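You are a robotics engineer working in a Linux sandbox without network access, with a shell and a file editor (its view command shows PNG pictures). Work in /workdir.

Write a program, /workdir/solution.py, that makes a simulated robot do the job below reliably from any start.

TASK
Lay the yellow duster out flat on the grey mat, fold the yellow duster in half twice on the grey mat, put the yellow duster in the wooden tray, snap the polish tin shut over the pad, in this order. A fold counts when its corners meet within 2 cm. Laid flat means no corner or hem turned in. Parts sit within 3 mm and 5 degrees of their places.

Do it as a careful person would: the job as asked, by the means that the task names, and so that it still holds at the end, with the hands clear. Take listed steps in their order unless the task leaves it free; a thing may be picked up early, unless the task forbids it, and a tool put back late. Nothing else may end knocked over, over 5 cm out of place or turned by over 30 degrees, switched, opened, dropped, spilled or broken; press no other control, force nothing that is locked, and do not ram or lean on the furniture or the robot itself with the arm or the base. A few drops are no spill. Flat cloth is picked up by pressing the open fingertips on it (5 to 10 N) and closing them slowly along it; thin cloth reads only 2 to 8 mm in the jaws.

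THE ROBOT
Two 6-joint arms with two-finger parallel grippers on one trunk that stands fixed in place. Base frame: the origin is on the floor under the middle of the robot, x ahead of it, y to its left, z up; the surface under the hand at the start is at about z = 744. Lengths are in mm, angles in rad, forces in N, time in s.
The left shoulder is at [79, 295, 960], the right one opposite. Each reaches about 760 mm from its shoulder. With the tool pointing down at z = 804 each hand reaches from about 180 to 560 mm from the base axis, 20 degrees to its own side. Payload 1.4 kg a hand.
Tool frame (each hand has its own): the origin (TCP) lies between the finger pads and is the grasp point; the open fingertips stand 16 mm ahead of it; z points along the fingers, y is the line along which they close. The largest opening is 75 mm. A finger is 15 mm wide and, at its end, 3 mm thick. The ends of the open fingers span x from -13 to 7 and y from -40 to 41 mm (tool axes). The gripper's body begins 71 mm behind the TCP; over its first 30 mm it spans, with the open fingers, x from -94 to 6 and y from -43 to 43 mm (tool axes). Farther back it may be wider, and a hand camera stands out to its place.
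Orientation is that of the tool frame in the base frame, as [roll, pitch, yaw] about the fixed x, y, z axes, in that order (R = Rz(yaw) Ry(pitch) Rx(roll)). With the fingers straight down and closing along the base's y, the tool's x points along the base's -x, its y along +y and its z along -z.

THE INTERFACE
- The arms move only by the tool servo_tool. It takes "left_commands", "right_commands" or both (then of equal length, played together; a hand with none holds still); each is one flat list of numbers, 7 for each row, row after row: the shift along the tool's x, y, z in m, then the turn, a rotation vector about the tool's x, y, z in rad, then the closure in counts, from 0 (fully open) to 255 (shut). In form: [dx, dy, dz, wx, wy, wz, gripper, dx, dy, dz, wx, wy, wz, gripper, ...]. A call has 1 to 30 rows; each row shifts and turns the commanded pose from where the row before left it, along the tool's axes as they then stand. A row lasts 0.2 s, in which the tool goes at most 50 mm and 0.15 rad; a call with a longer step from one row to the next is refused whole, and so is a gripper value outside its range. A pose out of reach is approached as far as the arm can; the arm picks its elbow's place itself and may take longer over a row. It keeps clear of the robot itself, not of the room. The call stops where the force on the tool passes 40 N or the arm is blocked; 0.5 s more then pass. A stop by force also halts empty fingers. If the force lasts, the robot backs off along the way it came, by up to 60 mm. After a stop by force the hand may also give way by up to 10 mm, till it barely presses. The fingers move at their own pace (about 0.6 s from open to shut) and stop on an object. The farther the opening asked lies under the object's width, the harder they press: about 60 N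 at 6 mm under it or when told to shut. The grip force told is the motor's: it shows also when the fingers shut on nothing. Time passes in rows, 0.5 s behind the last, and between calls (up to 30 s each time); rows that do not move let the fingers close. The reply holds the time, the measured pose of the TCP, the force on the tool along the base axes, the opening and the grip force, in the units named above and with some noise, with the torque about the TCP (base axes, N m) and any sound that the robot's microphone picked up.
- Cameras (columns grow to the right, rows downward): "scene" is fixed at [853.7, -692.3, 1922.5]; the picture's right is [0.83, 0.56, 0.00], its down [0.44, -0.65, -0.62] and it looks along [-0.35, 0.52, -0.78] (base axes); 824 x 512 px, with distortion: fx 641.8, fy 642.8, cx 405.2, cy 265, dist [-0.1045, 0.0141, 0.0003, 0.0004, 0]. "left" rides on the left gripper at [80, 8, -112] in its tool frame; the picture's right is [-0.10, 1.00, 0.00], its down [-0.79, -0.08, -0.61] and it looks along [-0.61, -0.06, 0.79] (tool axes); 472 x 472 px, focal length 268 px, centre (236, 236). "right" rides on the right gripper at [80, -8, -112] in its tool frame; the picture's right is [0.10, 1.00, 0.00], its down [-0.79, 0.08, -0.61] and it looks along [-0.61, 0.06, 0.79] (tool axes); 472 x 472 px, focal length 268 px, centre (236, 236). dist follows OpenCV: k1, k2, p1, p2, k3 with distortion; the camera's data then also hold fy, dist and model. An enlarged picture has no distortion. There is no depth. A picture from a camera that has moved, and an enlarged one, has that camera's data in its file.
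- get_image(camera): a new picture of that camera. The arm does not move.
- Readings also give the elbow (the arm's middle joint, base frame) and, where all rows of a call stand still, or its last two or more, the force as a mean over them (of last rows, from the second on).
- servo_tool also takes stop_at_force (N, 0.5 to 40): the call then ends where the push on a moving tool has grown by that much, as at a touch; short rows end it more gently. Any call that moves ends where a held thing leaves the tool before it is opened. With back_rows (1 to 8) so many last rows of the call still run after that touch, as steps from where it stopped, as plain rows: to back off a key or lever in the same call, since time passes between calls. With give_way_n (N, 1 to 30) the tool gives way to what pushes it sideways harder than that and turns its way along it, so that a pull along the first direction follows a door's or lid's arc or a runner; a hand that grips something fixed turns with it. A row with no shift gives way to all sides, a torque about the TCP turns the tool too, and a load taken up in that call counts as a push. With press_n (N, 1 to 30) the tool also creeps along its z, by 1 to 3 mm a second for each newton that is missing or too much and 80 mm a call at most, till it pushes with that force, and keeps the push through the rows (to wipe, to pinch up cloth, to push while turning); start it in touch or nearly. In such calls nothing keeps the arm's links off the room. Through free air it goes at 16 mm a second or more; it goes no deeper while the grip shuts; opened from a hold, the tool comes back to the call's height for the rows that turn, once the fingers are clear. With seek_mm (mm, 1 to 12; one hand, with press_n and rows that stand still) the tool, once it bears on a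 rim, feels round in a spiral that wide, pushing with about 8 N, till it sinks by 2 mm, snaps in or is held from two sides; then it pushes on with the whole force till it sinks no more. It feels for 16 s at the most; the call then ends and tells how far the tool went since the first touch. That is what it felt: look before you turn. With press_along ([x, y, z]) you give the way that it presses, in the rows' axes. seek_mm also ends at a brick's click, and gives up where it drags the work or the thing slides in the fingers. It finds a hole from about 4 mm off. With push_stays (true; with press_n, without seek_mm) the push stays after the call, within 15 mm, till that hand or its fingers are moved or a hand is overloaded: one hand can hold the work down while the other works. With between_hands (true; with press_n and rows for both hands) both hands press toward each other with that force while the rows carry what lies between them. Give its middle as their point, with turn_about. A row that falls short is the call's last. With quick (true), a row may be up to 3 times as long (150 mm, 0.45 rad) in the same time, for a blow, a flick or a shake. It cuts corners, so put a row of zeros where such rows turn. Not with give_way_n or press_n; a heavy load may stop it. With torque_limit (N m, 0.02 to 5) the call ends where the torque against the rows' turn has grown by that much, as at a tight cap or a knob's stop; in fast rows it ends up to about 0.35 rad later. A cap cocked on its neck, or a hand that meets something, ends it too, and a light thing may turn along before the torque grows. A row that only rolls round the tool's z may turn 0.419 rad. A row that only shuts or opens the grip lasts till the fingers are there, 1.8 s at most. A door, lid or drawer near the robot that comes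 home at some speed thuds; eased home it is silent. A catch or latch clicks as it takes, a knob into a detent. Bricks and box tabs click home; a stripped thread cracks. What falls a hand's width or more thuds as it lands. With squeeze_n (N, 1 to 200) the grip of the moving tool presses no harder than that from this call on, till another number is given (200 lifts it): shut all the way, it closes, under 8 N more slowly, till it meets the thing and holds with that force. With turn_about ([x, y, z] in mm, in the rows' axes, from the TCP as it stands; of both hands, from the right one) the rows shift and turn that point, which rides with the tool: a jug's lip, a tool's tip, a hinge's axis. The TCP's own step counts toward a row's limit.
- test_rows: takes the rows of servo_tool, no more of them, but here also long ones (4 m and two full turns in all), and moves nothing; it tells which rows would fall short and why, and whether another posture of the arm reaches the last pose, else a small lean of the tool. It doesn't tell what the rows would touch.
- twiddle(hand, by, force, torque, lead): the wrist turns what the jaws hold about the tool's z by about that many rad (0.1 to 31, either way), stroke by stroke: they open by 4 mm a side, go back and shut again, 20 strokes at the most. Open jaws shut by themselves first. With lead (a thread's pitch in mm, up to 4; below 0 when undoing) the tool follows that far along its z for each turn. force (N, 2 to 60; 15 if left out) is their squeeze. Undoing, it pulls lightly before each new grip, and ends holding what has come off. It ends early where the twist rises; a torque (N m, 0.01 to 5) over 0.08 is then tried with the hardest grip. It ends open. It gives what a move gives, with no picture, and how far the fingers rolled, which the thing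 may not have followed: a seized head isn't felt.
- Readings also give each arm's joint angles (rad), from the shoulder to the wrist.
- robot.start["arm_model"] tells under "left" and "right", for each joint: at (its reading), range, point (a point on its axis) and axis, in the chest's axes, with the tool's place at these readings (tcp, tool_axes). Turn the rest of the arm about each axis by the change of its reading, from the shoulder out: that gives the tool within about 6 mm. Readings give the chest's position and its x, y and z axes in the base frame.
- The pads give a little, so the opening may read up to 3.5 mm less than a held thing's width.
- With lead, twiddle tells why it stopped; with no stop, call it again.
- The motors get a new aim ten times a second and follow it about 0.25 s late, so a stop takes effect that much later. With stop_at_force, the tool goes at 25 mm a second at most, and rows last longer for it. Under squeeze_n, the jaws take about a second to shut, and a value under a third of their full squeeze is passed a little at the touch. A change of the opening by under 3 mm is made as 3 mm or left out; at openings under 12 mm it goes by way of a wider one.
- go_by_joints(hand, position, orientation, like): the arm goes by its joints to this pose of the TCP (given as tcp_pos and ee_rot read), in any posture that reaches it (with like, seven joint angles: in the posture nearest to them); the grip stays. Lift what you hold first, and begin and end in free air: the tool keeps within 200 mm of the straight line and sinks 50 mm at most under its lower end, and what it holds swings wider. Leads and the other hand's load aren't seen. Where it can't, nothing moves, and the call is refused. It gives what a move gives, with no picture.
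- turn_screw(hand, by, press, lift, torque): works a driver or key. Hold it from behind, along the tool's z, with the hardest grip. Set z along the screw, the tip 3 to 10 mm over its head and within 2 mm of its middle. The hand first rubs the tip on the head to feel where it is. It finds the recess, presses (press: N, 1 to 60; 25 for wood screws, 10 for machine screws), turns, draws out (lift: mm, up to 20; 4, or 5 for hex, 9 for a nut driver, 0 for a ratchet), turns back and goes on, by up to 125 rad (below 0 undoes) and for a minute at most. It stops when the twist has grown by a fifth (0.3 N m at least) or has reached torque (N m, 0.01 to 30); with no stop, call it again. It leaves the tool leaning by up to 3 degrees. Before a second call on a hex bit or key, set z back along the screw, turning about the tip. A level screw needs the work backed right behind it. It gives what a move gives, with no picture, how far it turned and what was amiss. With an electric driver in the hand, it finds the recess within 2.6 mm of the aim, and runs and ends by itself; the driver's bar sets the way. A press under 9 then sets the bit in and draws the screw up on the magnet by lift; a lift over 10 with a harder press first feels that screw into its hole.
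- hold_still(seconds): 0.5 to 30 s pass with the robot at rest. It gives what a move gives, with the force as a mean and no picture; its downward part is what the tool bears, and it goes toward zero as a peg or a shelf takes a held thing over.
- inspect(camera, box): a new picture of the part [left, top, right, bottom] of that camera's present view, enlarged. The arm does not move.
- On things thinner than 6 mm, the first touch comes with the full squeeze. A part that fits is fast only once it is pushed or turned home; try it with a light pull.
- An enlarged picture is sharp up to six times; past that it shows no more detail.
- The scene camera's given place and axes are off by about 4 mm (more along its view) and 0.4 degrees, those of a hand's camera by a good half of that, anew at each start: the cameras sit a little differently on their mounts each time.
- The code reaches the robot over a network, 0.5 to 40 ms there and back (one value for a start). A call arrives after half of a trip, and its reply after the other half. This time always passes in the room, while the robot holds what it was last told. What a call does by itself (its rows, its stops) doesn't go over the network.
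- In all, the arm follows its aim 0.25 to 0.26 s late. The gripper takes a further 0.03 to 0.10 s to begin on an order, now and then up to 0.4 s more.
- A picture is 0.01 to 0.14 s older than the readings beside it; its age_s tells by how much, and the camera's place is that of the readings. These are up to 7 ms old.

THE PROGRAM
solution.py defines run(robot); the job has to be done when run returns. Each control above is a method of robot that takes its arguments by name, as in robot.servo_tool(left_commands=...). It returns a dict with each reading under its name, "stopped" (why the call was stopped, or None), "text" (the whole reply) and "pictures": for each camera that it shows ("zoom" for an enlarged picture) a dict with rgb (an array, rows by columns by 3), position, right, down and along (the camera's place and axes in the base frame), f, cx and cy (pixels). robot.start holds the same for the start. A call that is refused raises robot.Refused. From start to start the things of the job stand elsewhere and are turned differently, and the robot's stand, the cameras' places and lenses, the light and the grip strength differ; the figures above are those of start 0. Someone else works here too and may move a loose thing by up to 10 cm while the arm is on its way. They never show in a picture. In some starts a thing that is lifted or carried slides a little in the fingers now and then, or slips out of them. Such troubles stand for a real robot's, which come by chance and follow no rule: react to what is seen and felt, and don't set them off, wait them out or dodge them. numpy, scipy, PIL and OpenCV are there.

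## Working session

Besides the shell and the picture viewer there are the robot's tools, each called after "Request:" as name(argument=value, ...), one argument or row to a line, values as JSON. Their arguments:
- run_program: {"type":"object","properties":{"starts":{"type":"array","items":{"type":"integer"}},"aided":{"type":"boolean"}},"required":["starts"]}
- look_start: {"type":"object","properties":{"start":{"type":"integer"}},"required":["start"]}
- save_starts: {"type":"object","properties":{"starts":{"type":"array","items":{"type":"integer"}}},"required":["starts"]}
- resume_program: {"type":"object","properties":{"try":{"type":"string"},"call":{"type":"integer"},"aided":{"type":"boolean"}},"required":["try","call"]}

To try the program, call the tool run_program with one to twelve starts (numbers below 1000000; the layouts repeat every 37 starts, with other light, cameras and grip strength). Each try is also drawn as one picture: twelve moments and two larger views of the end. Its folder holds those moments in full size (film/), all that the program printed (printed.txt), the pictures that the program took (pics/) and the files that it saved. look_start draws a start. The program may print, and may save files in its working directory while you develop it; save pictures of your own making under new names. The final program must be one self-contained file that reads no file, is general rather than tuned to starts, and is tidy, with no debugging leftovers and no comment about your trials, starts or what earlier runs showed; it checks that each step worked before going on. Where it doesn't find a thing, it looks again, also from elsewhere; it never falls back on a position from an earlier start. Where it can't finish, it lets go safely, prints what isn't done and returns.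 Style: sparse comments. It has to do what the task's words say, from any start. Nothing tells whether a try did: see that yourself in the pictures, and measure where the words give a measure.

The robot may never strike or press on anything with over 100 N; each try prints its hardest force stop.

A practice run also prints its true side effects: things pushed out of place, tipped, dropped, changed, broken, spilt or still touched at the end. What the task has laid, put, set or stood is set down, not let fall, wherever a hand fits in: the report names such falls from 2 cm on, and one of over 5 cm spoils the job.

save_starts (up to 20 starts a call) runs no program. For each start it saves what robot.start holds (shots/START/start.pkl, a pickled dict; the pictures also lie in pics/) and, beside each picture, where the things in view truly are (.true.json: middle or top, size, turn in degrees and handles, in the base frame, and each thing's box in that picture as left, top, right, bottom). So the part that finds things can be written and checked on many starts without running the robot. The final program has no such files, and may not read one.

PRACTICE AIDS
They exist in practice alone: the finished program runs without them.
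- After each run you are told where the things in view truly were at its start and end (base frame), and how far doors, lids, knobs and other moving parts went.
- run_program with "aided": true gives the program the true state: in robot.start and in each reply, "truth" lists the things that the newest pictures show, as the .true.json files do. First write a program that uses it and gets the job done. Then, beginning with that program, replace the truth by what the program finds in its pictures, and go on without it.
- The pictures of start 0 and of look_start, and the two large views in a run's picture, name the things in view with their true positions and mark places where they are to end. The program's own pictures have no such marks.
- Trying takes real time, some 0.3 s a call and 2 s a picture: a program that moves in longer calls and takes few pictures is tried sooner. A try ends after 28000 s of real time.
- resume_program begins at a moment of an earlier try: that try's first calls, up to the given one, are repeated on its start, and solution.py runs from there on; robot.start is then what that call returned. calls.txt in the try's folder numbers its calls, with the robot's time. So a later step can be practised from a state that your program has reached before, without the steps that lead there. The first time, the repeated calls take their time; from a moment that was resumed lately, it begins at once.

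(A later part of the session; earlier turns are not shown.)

View /workdir/view/m0.jpg

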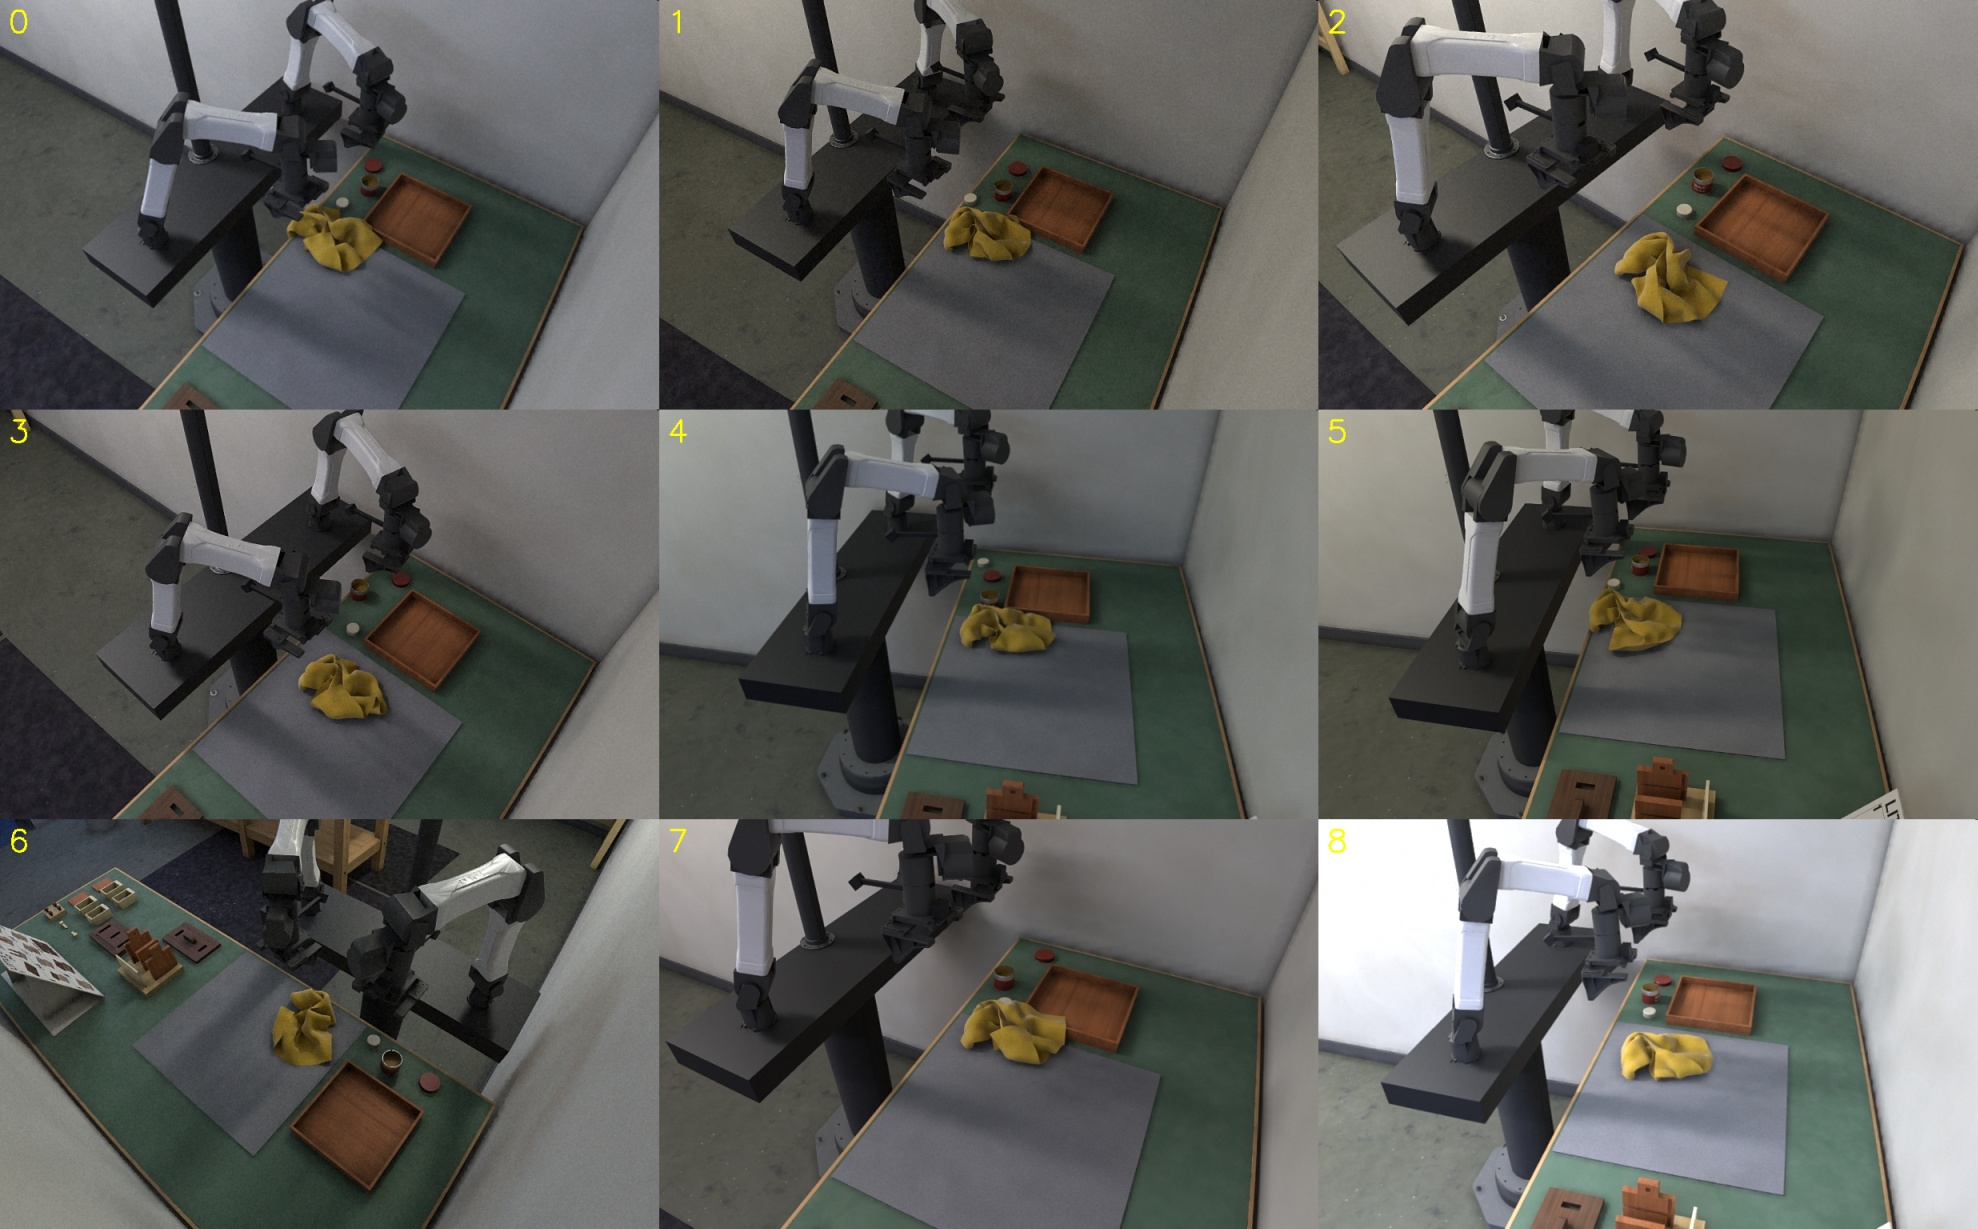

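```bash
cd /workdir; python3 - <<'E'
import json,pickle,numpy as np
np.set_printoptions(linewidth=200,suppress=True)
for s in range(37):
    t={}
    for c in ('left','right','scene'):
        for x in json.load(open(f'shots/{s}/pics/000_{c}.true.json'))['things']:
            t[x['name']+('_t' if 'top' in x else '')]=x
    d=pickle.load(open(f'shots/{s}/start.pkl','rb'))
    g=lambda n:[int(v) for v in (t[n].get('centre') or t[n].get('top'))] if n in t else None
    print(s,'mat',g('grey mat_t'),t['grey mat_t']['yaw'],'tray',g('wooden tray'),'tin',g('polish tin'),'pad',g('round pad'),'lid',g('polish tin lid'),'dus',g('yellow duster'),'cam',d['pictures']['scene']['position'].astype(int), t['polish tin']['size'],t['round pad']['size'])
    print('      ',np.array(t['yellow duster']['own_corners']).astype(int).tolist(), set(t)-{'grey mat_t','wooden tray','wooden tray_t','polish tin','round pad','polish tin lid','yellow duster'})
E
```

```text
0 mat [545, -175, 744] -90.0 tray [560, 220, 755] tin [387, 241, 763] pad [351, 147, 748] lid [346, 335, 746] dus [376, 24, 762] cam [ 853 -692 1922] [54.0, 54.0, 46.0] [38.0, 38.0, 17.0]
       [[350, 71, 746], [274, -15, 731], [392, 24, 775], [497, 88, 741]] set()
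1 mat [595, -225, 744] -90.0 tray [610, 170, 755] tin [435, 135, 763] pad [362, 67, 748] lid [422, 259, 746] dus [459, -40, 766] cam [ 912 -841 1852] [54.0, 54.0, 46.0] [38.0, 38.0, 17.0]
       [[419, -21, 749], [383, -115, 747], [460, -57, 791], [523, 47, 785]] set()
2 mat [545, -125, 744] -90.0 tray [560, 270, 755] tin [365, 301, 763] pad [383, 193, 748] lid [382, 429, 746] dus [457, -2, 767] cam [ 800 -510 1582] [54.0, 54.0, 46.0] [38.0, 38.0, 17.0]
       [[429, 36, 748], [360, -41, 756], [452, -18, 803], [579, 76, 747]] set()
3 mat [495, -175, 744] -90.0 tray [510, 220, 755] tin [269, 237, 763] pad [338, 120, 748] lid [333, 366, 746] dus [429, -57, 765] cam [ 821 -589 1957] [54.0, 54.0, 46.0] [38.0, 38.0, 17.0]
       [[398, -18, 746], [331, -108, 746], [433, -54, 776], [549, -18, 746]] set()
4 mat [545, -225, 744] -90.0 tray [560, 170, 755] tin [394, 84, 763] pad [335, 321, 748] lid [376, 245, 746] dus [446, -37, 766] cam [  583 -1125  1613] [54.0, 54.0, 46.0] [38.0, 38.0, 17.0]
       [[408, 0, 745], [347, -96, 750], [481, -39, 785], [552, 23, 745]] set()
5 mat [495, -125, 744] -90.0 tray [510, 270, 755] tin [334, 260, 763] pad [269, 171, 748] lid [342, 363, 746] dus [335, 16, 763] cam [  540 -1029  1628] [54.0, 54.0, 46.0] [38.0, 38.0, 17.0]
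       [[310, 67, 745], [239, -24, 745], [318, -130, 769], [449, 93, 749]] set()
6 mat [495, -175, 744] -90.0 tray [510, 220, 755] tin [324, 197, 763] pad [289, 118, 748] lid [301, 309, 746] dus [355, -70, 769] cam [ 812  349 1645] [54.0, 54.0, 46.0] [38.0, 38.0, 17.0]
       [[299, -60, 746], [288, -158, 750], [370, -104, 786], [417, 26, 745]] set()
7 mat [595, -225, 744] -90.0 tray [610, 170, 755] tin [400, 179, 763] pad [438, 97, 748] lid [451, 355, 746] dus [485, -1, 767] cam [ 779 -750 1465] [54.0, 54.0, 46.0] [38.0, 38.0, 17.0]
       [[450, 29, 746], [403, -73, 754], [529, -3, 782], [588, 117, 747]] set()
8 mat [545, -175, 744] -90.0 tray [560, 220, 755] tin [370, 214, 763] pad [386, 133, 748] lid [383, 332, 746] dus [458, -72, 766] cam [  666 -1088  1567] [54.0, 54.0, 46.0] [38.0, 38.0, 17.0]
       [[419, -52, 745], [382, -151, 748], [459, -92, 799], [537, 19, 745]] set()
9 mat [495, -75, 744] -90.0 tray [510, 320, 755] tin [328, 301, 763] pad [285, 220, 748] lid [327, 412, 746] dus [345, 156, 768] cam [ 787  433 1667] [54.0, 54.0, 46.0] [38.0, 38.0, 17.0]
       [[300, 179, 745], [281, 69, 748], [360, 161, 791], [415, 282, 756]] set()
10 mat [445, -225, 744] -90.0 tray [460, 170, 755] tin [265, 192, 763] pad [234, 77, 748] lid [264, 343, 746] dus [326, -26, 766] cam [ 683 -732 1462] [54.0, 54.0, 46.0] [38.0, 38.0, 17.0]
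       [[289, 23, 745], [215, -69, 748], [345, -32, 761], [451, 49, 750]] set()
11 mat [495, -125, 744] -90.0 tray [510, 270, 755] tin [335, 248, 763] pad [345, 169, 748] lid [300, 336, 746] dus [444, 9, 766] cam [ 493 -800 1355] [54.0, 54.0, 46.0] [38.0, 38.0, 17.0]
       [[390, 36, 745], [386, -88, 756], [537, -45, 748], [502, 141, 751]] set()
12 mat [545, -125, 744] -90.0 tray [560, 270, 755] tin [380, 240, 763] pad [374, 149, 748] lid [360, 451, 746] dus [373, 12, 766] cam [ 846 -420 1636] [54.0, 54.0, 46.0] [38.0, 38.0, 17.0]
       [[332, 39, 748], [299, -71, 749], [400, 20, 791], [434, 146, 747]] set()
13 mat [495, -175, 744] -90.0 tray [510, 220, 755] tin [313, 135, 763] pad [333, 217, 748] lid [323, 361, 746] dus [332, -67, 765] cam [ 802 -392 1660] [54.0, 54.0, 46.0] [38.0, 38.0, 17.0]
       [[287, -56, 746], [285, -159, 754], [331, -87, 787], [389, 58, 749]] set()
14 mat [545, -175, 744] -90.0 tray [560, 220, 755] tin [304, 206, 763] pad [401, 184, 748] lid [383, 308, 746] dus [453, -35, 764] cam [ 793 -554 1605] [54.0, 54.0, 46.0] [38.0, 38.0, 17.0]
       [[420, -17, 745], [412, -129, 745], [472, -33, 783], [498, 99, 778]] set()
15 mat [495, -125, 744] -90.0 tray [510, 270, 755] tin [332, 205, 763] pad [455, 428, 748] lid [314, 307, 746] dus [360, 55, 767] cam [ 742 -475 1618] [54.0, 54.0, 46.0] [38.0, 38.0, 17.0]
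       [[322, 95, 747], [271, 5, 756], [354, 44, 780], [456, 149, 754]] set()
16 mat [595, -125, 744] -90.0 tray [610, 270, 755] tin [411, 404, 763] pad [409, 202, 748] lid [410, 313, 746] dus [509, -31, 765] cam [ 928 -366 1640] [54.0, 54.0, 46.0] [38.0, 38.0, 17.0]
       [[468, 5, 748], [428, -91, 747], [493, -88, 755], [621, 87, 748]] set()
17 mat [545, -225, 744] -90.0 tray [560, 170, 755] tin [353, 156, 763] pad [377, 73, 748] lid [358, 268, 746] dus [503, -49, 766] cam [ 534 -845 1423] [54.0, 54.0, 46.0] [38.0, 38.0, 17.0]
       [[458, -30, 751], [432, -128, 751], [531, -44, 797], [556, 50, 793]] set()
18 mat [595, -225, 744] -90.0 tray [610, 170, 755] tin [418, 196, 763] pad [385, 84, 748] lid [498, 349, 746] dus [424, -80, 766] cam [ 645 -580 1679] [54.0, 54.0, 46.0] [38.0, 38.0, 17.0]
       [[388, -62, 745], [353, -165, 746], [419, -81, 800], [486, 52, 747]] set()
19 mat [595, -75, 744] -90.0 tray [610, 320, 755] tin [400, 286, 763] pad [408, 207, 748] lid [428, 373, 746] dus [484, 108, 765] cam [ 577 -546 1622] [54.0, 54.0, 46.0] [38.0, 38.0, 17.0]
       [[455, 147, 750], [389, 40, 748], [508, 113, 778], [587, 199, 779]] set()
20 mat [545, -175, 744] -90.0 tray [560, 220, 755] tin [532, 394, 763] pad [389, 133, 748] lid [340, 243, 746] dus [470, -59, 767] cam [ 691 -533 1656] [54.0, 54.0, 46.0] [38.0, 38.0, 17.0]
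       [[424, -22, 745], [384, -123, 755], [502, -67, 781], [561, 50, 745]] set()
21 mat [545, -175, 744] -90.0 tray [560, 220, 755] tin [365, 267, 763] pad [337, 172, 748] lid [398, 404, 746] dus [374, 13, 767] cam [ 424 -726 1508] [54.0, 54.0, 46.0] [38.0, 38.0, 17.0]
       [[329, 23, 745], [314, -76, 748], [419, 27, 798], [423, 131, 741]] set()
22 mat [495, -75, 744] -90.0 tray [510, 320, 755] tin [299, 344, 763] pad [328, 240, 748] lid [304, 447, 746] dus [405, 46, 766] cam [ 661 -601 1474] [54.0, 54.0, 46.0] [38.0, 38.0, 17.0]
       [[365, 88, 745], [310, -8, 748], [454, 45, 778], [524, 104, 745]] set()
23 mat [595, -225, 744] -90.0 tray [610, 170, 755] tin [408, 158, 763] pad [389, 85, 748] lid [441, 346, 746] dus [423, -103, 765] cam [ 678 -801 1440] [54.0, 54.0, 46.0] [38.0, 38.0, 17.0]
       [[386, -82, 746], [352, -181, 747], [429, -110, 790], [481, 40, 742]] set()
24 mat [495, -175, 744] -90.0 tray [510, 220, 755] tin [291, 237, 763] pad [296, 136, 748] lid [387, 416, 746] dus [396, 46, 768] cam [ 801 -471 1617] [54.0, 54.0, 46.0] [38.0, 38.0, 17.0]
       [[365, 82, 745], [295, -5, 747], [381, 26, 794], [545, 107, 774]] set()
25 mat [545, -125, 744] -90.0 tray [560, 270, 755] tin [388, 268, 763] pad [371, 198, 748] lid [367, 383, 746] dus [385, 90, 764] cam [ 742 -490 1623] [54.0, 54.0, 46.0] [38.0, 38.0, 17.0]
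       [[349, 135, 747], [288, 33, 744], [391, 74, 791], [496, 189, 758]] set()
26 mat [495, -125, 744] -90.0 tray [510, 270, 755] tin [312, 246, 763] pad [291, 327, 748] lid [311, 431, 746] dus [328, 50, 761] cam [ 824 -987 1549] [54.0, 54.0, 46.0] [38.0, 38.0, 17.0]
       [[310, 84, 745], [230, 6, 739], [372, 40, 781], [452, 144, 748]] set()
27 mat [545, -225, 744] -90.0 tray [560, 170, 755] tin [378, 215, 763] pad [345, 128, 748] lid [431, 349, 746] dus [491, -70, 765] cam [ 706 -679 1567] [54.0, 54.0, 46.0] [38.0, 38.0, 17.0]
       [[443, -51, 746], [408, -148, 748], [528, -60, 760], [566, 27, 745]] set()
28 mat [332, -226, 744] -135.0 tray None tin [516, 236, 763] pad [445, 126, 748] lid [625, 327, 746] dus [377, 22, 766] cam [ 349 -678 1564] [54.0, 54.0, 46.0] [38.0, 38.0, 17.0]
       [[358, 66, 752], [271, 9, 749], [381, 7, 787], [506, 78, 752]] set()
29 mat [445, -125, 744] -90.0 tray [460, 270, 755] tin [266, 242, 763] pad [274, 166, 748] lid [275, 406, 746] dus [370, 11, 767] cam [ 564 -742 1367] [54.0, 54.0, 46.0] [38.0, 38.0, 17.0]
       [[338, 49, 747], [275, -32, 756], [410, 2, 800], [467, 106, 745]] set()
30 mat [495, -175, 744] -90.0 tray [510, 220, 755] tin [328, 199, 763] pad [346, 321, 748] lid [359, 424, 746] dus [357, -16, 766] cam [ 742 -569 1592] [54.0, 54.0, 46.0] [38.0, 38.0, 17.0]
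       [[317, 22, 746], [251, -62, 750], [372, -24, 792], [459, 50, 747]] set()
31 mat [595, -75, 744] -90.0 tray None tin [403, 298, 763] pad [435, 204, 748] lid [413, 450, 746] dus [488, 79, 766] cam [ 808 -395 1679] [54.0, 54.0, 46.0] [38.0, 38.0, 17.0]
       [[443, 95, 747], [419, -7, 747], [474, 84, 796], [534, 178, 748]] set()
32 mat [545, -225, 744] -90.0 tray [560, 170, 755] tin [387, 166, 763] pad [388, 82, 748] lid [483, 345, 746] dus [391, -41, 769] cam [ 748 -515 1684] [54.0, 54.0, 46.0] [38.0, 38.0, 17.0]
       [[350, -20, 745], [331, -127, 752], [398, -35, 807], [433, 75, 764]] set()
33 mat [545, -225, 744] -90.0 tray [560, 170, 755] tin [397, 110, 763] pad [331, 102, 748] lid [377, 225, 746] dus [405, -109, 766] cam [ 857 -491 1651] [54.0, 54.0, 46.0] [38.0, 38.0, 17.0]
       [[360, -101, 746], [355, -201, 752], [426, -103, 794], [443, 35, 746]] set()
34 mat [595, -75, 744] -90.0 tray [610, 320, 755] tin [424, 317, 763] pad [417, 212, 748] lid [426, 446, 746] dus [487, 28, 766] cam [ 831 -352 1664] [54.0, 54.0, 46.0] [38.0, 38.0, 17.0]
       [[463, 77, 745], [390, -7, 750], [515, 8, 780], [613, 105, 745]] set()
35 mat [595, -225, 744] -90.0 tray [610, 170, 755] tin [403, 157, 763] pad [416, 68, 748] lid [439, 306, 746] dus [512, -47, 767] cam [ 597 -721 1554] [54.0, 54.0, 46.0] [38.0, 38.0, 17.0]
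       [[479, -2, 745], [406, -87, 749], [560, -45, 784], [619, 17, 746]] set()
36 mat [495, -125, 744] -90.0 tray [510, 270, 755] tin [328, 242, 763] pad [349, 160, 748] lid [317, 387, 746] dus [334, 21, 762] cam [ 816 -429 1604] [54.0, 54.0, 46.0] [38.0, 38.0, 17.0]
       [[307, 63, 745], [236, -26, 740], [392, 20, 788], [463, 112, 747]] set()
```

View /workdir/view/m9.jpg

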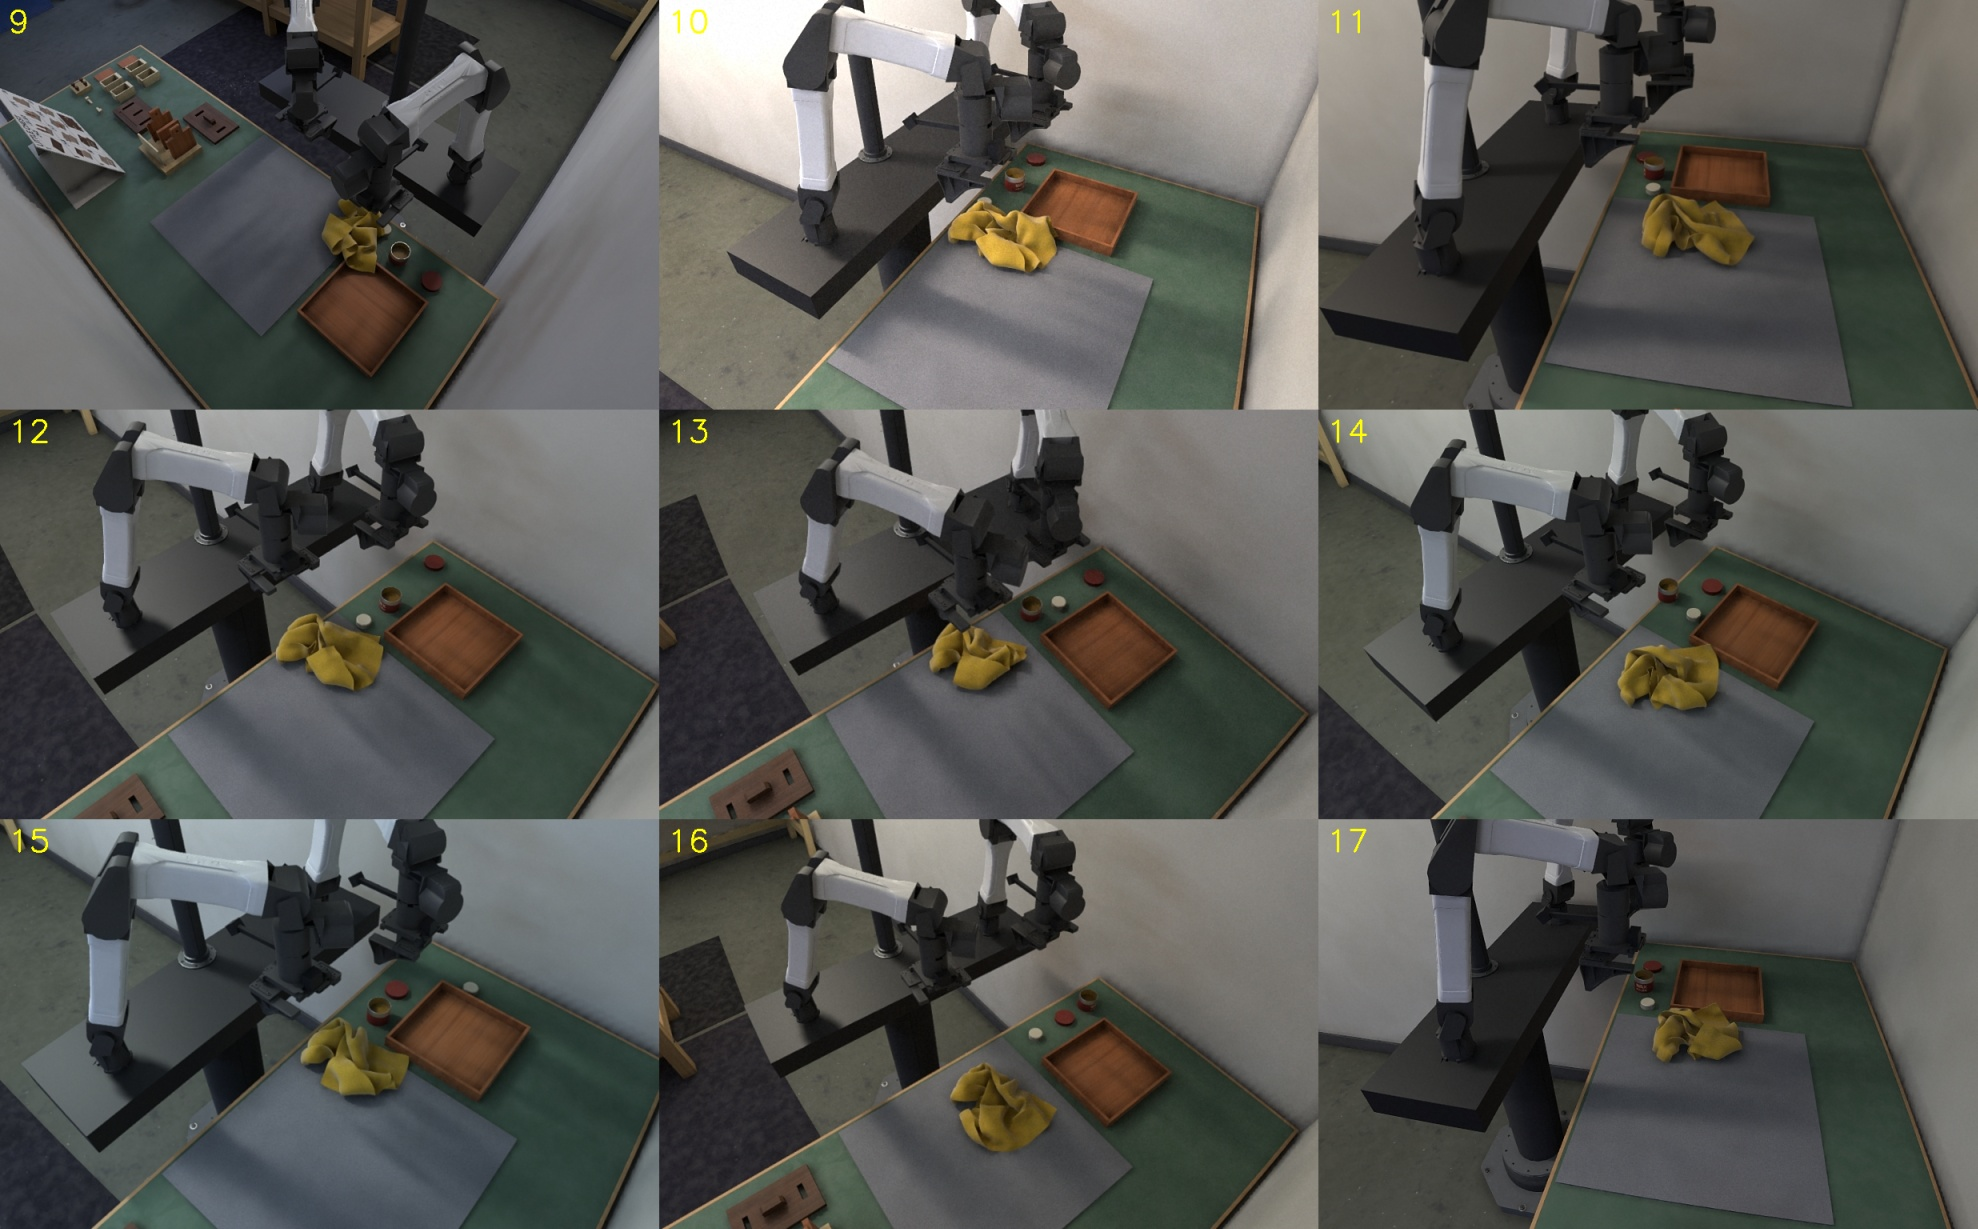

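View /workdir/view/m18.jpg

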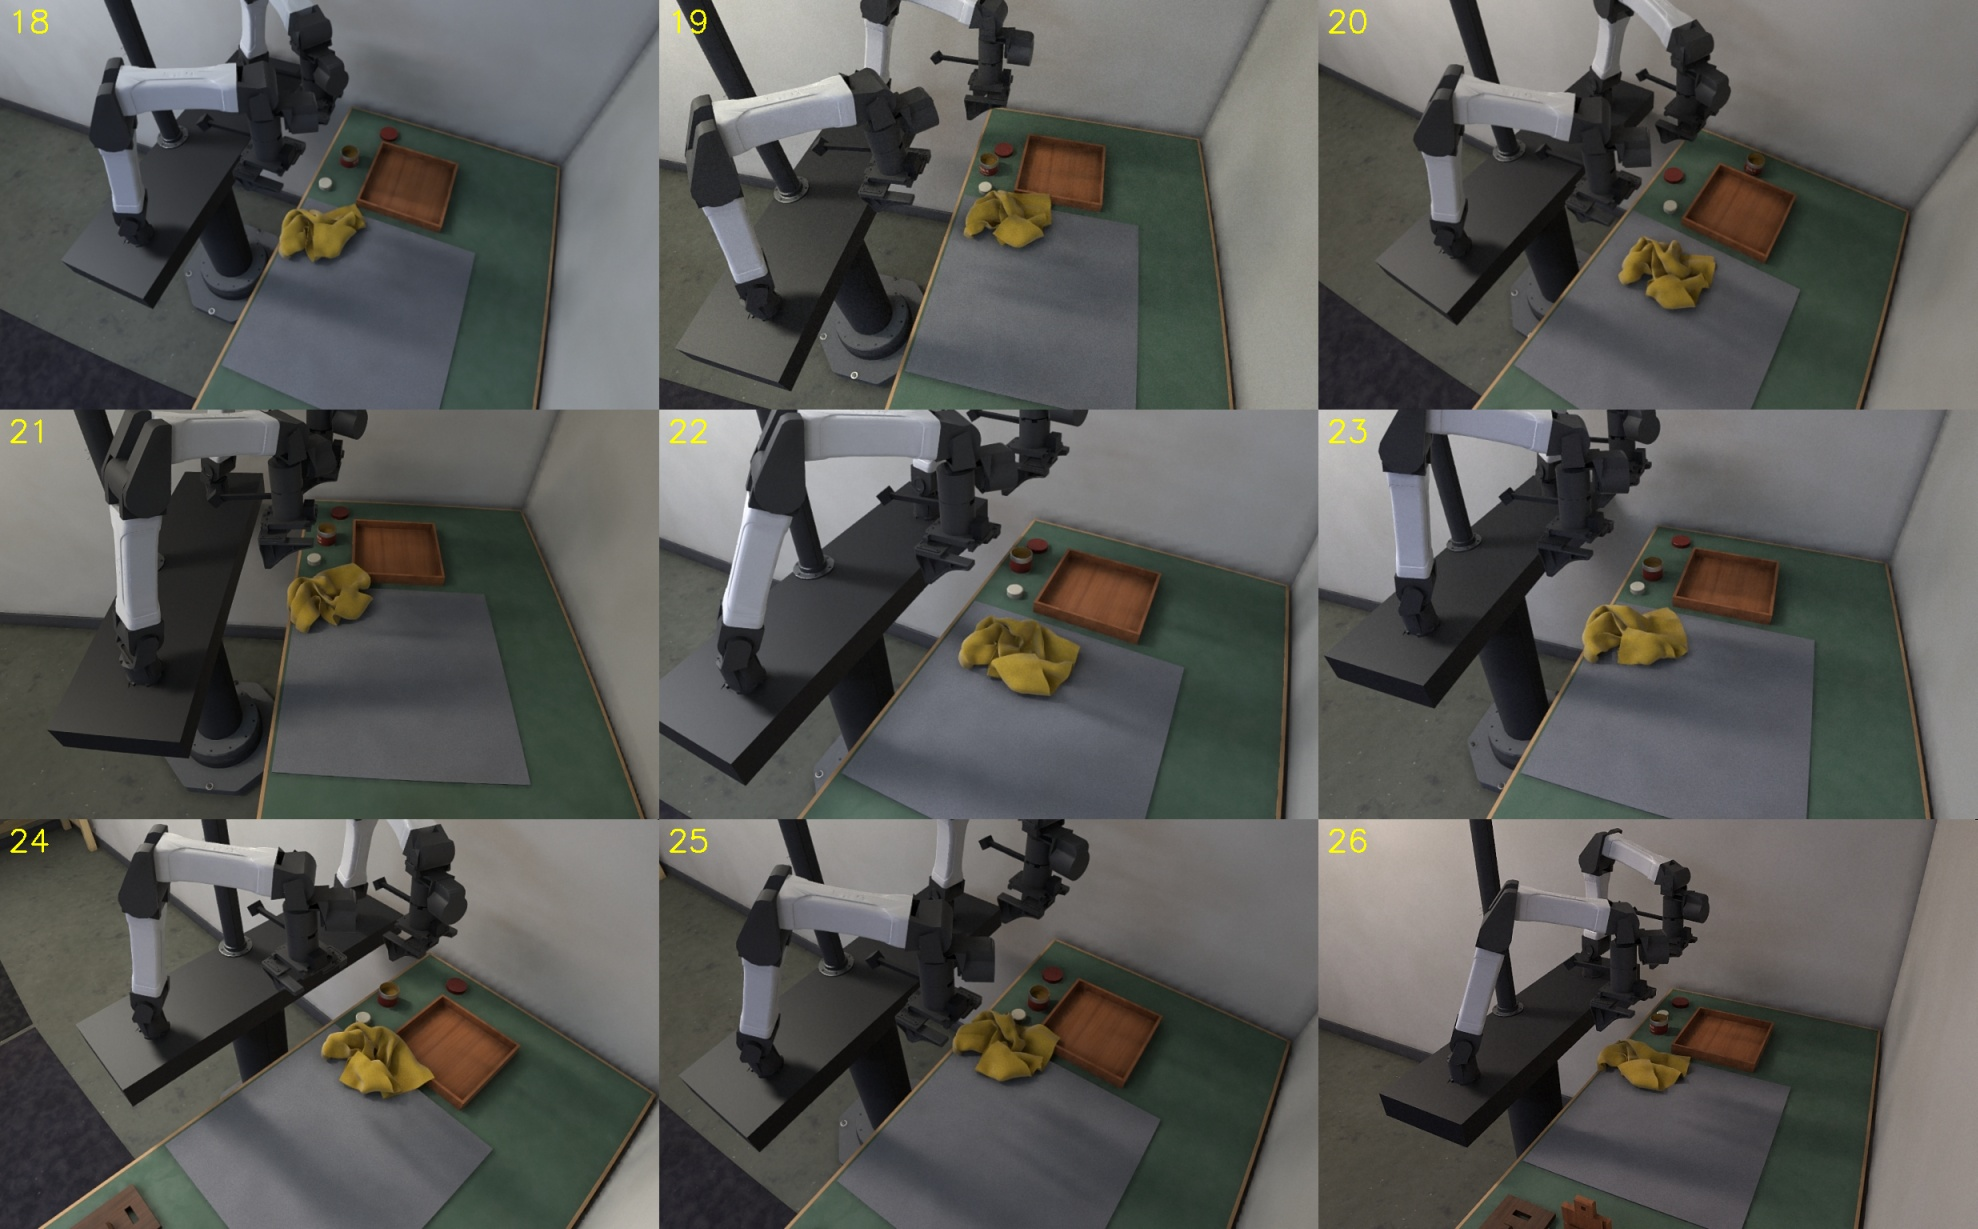

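View /workdir/view/m27.jpg

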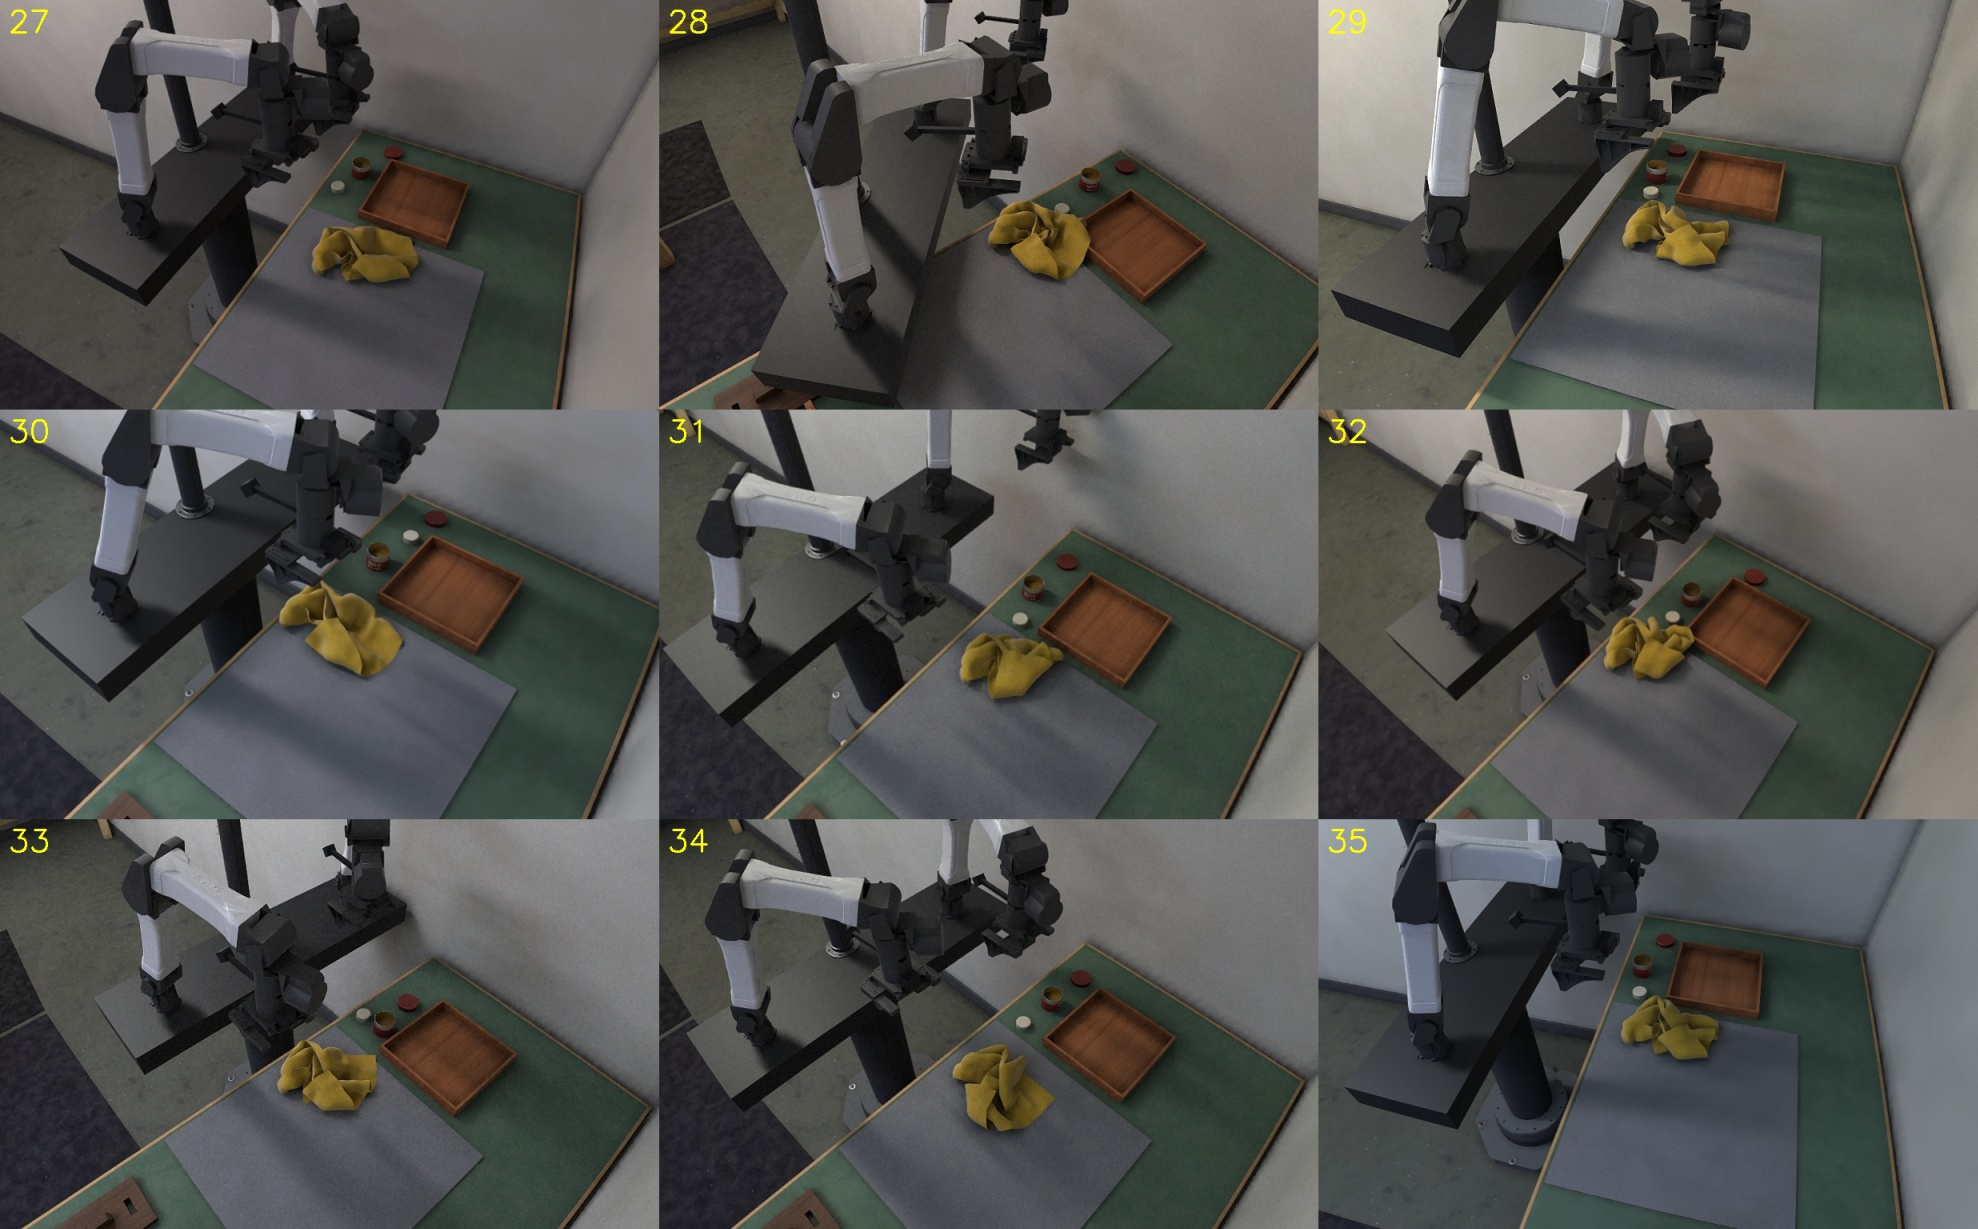

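```bash
cd /workdir; cat shots/28/pics/000_scene.true.json; echo; cat shots/31/pics/000_scene.true.json; python3 - <<'E'
import pickle,cv2,numpy as np
ims=[]
for s in (2,11,22,28):
    d=pickle.load(open(f'shots/{s}/start.pkl','rb'))
    ims.append(np.vstack([d['pictures'][c]['rgb'][:,:,::-1] for c in('right','left')]))
cv2.imwrite('view/a.jpg',np.hstack(ims))
E
```

```text
{"time_s": 0.0, "things": [{"name": "yellow duster", "centre": [377.0, 22.0, 766.0], "corners": [[278.0, -18.0, 759.0], [439.0, -95.0, 751.0], [506.0, 78.0, 752.0], [324.0, 92.0, 784.0]], "top_z": 809.0, "own_corners": [[358.0, 66.0, 752.0], [271.0, 9.0, 749.0], [381.0, 7.0, 787.0], [506.0, 78.0, 752.0]], "lies_open": 0.27, "box": [412, 251, 539, 350]}, {"name": "grey mat", "top": [332.0, -226.0, 744.0], "size": [496.0, 476.0], "yaw": -135.0}, {"name": "wooden tray", "top": [622.0, 42.0, 746.0], "size": [226.0, 226.0], "yaw": -135.0}, {"name": "polish tin", "centre": [516.0, 236.0, 763.0], "size": [54.0, 54.0, 46.0], "yaw": 16.0, "tilt": 0, "foot_top_z": [740.0, 786.0], "box": [524, 209, 552, 241]}, {"name": "round pad", "centre": [445.0, 126.0, 748.0], "size": [38.0, 38.0, 17.0], "yaw": 138.0, "tilt": 0, "foot_top_z": [740.0, 757.0], "box": [494, 254, 513, 268]}, {"name": "polish tin lid", "centre": [625.0, 327.0, 746.0], "size": [58.0, 58.0, 13.0], "yaw": 105.0, "tilt": 0, "foot_top_z": [740.0, 753.0], "box": [569, 198, 596, 219]}]}
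{"time_s": 0.0, "things": [{"name": "yellow duster", "centre": [488.0, 79.0, 766.0], "corners": [[521.0, -13.0, 757.0], [582.0, 172.0, 767.0], [437.0, 147.0, 751.0], [419.0, -7.0, 747.0]], "top_z": 799.0, "own_corners": [[443.0, 95.0, 747.0], [419.0, -7.0, 747.0], [474.0, 84.0, 796.0], [534.0, 178.0, 748.0]], "lies_open": 0.22, "box": [375, 279, 505, 361]}, {"name": "grey mat", "top": [595.0, -75.0, 744.0], "size": [496.0, 476.0], "yaw": -90.0}, {"name": "wooden tray", "top": [610.0, 320.0, 746.0], "size": [226.0, 226.0], "yaw": -90.0}, {"name": "polish tin", "centre": [403.0, 298.0, 763.0], "size": [54.0, 54.0, 46.0], "yaw": 17.0, "tilt": 0, "foot_top_z": [740.0, 786.0], "box": [453, 206, 481, 240]}, {"name": "round pad", "centre": [435.0, 204.0, 748.0], "size": [38.0, 38.0, 17.0], "yaw": -89.0, "tilt": 0, "foot_top_z": [740.0, 757.0], "box": [442, 254, 461, 273]}, {"name": "polish tin lid", "centre": [413.0, 450.0, 746.0], "size": [58.0, 58.0, 13.0], "yaw": -85.0, "tilt": 0, "foot_top_z": [740.0, 753.0], "box": [497, 180, 524, 202]}]}
```

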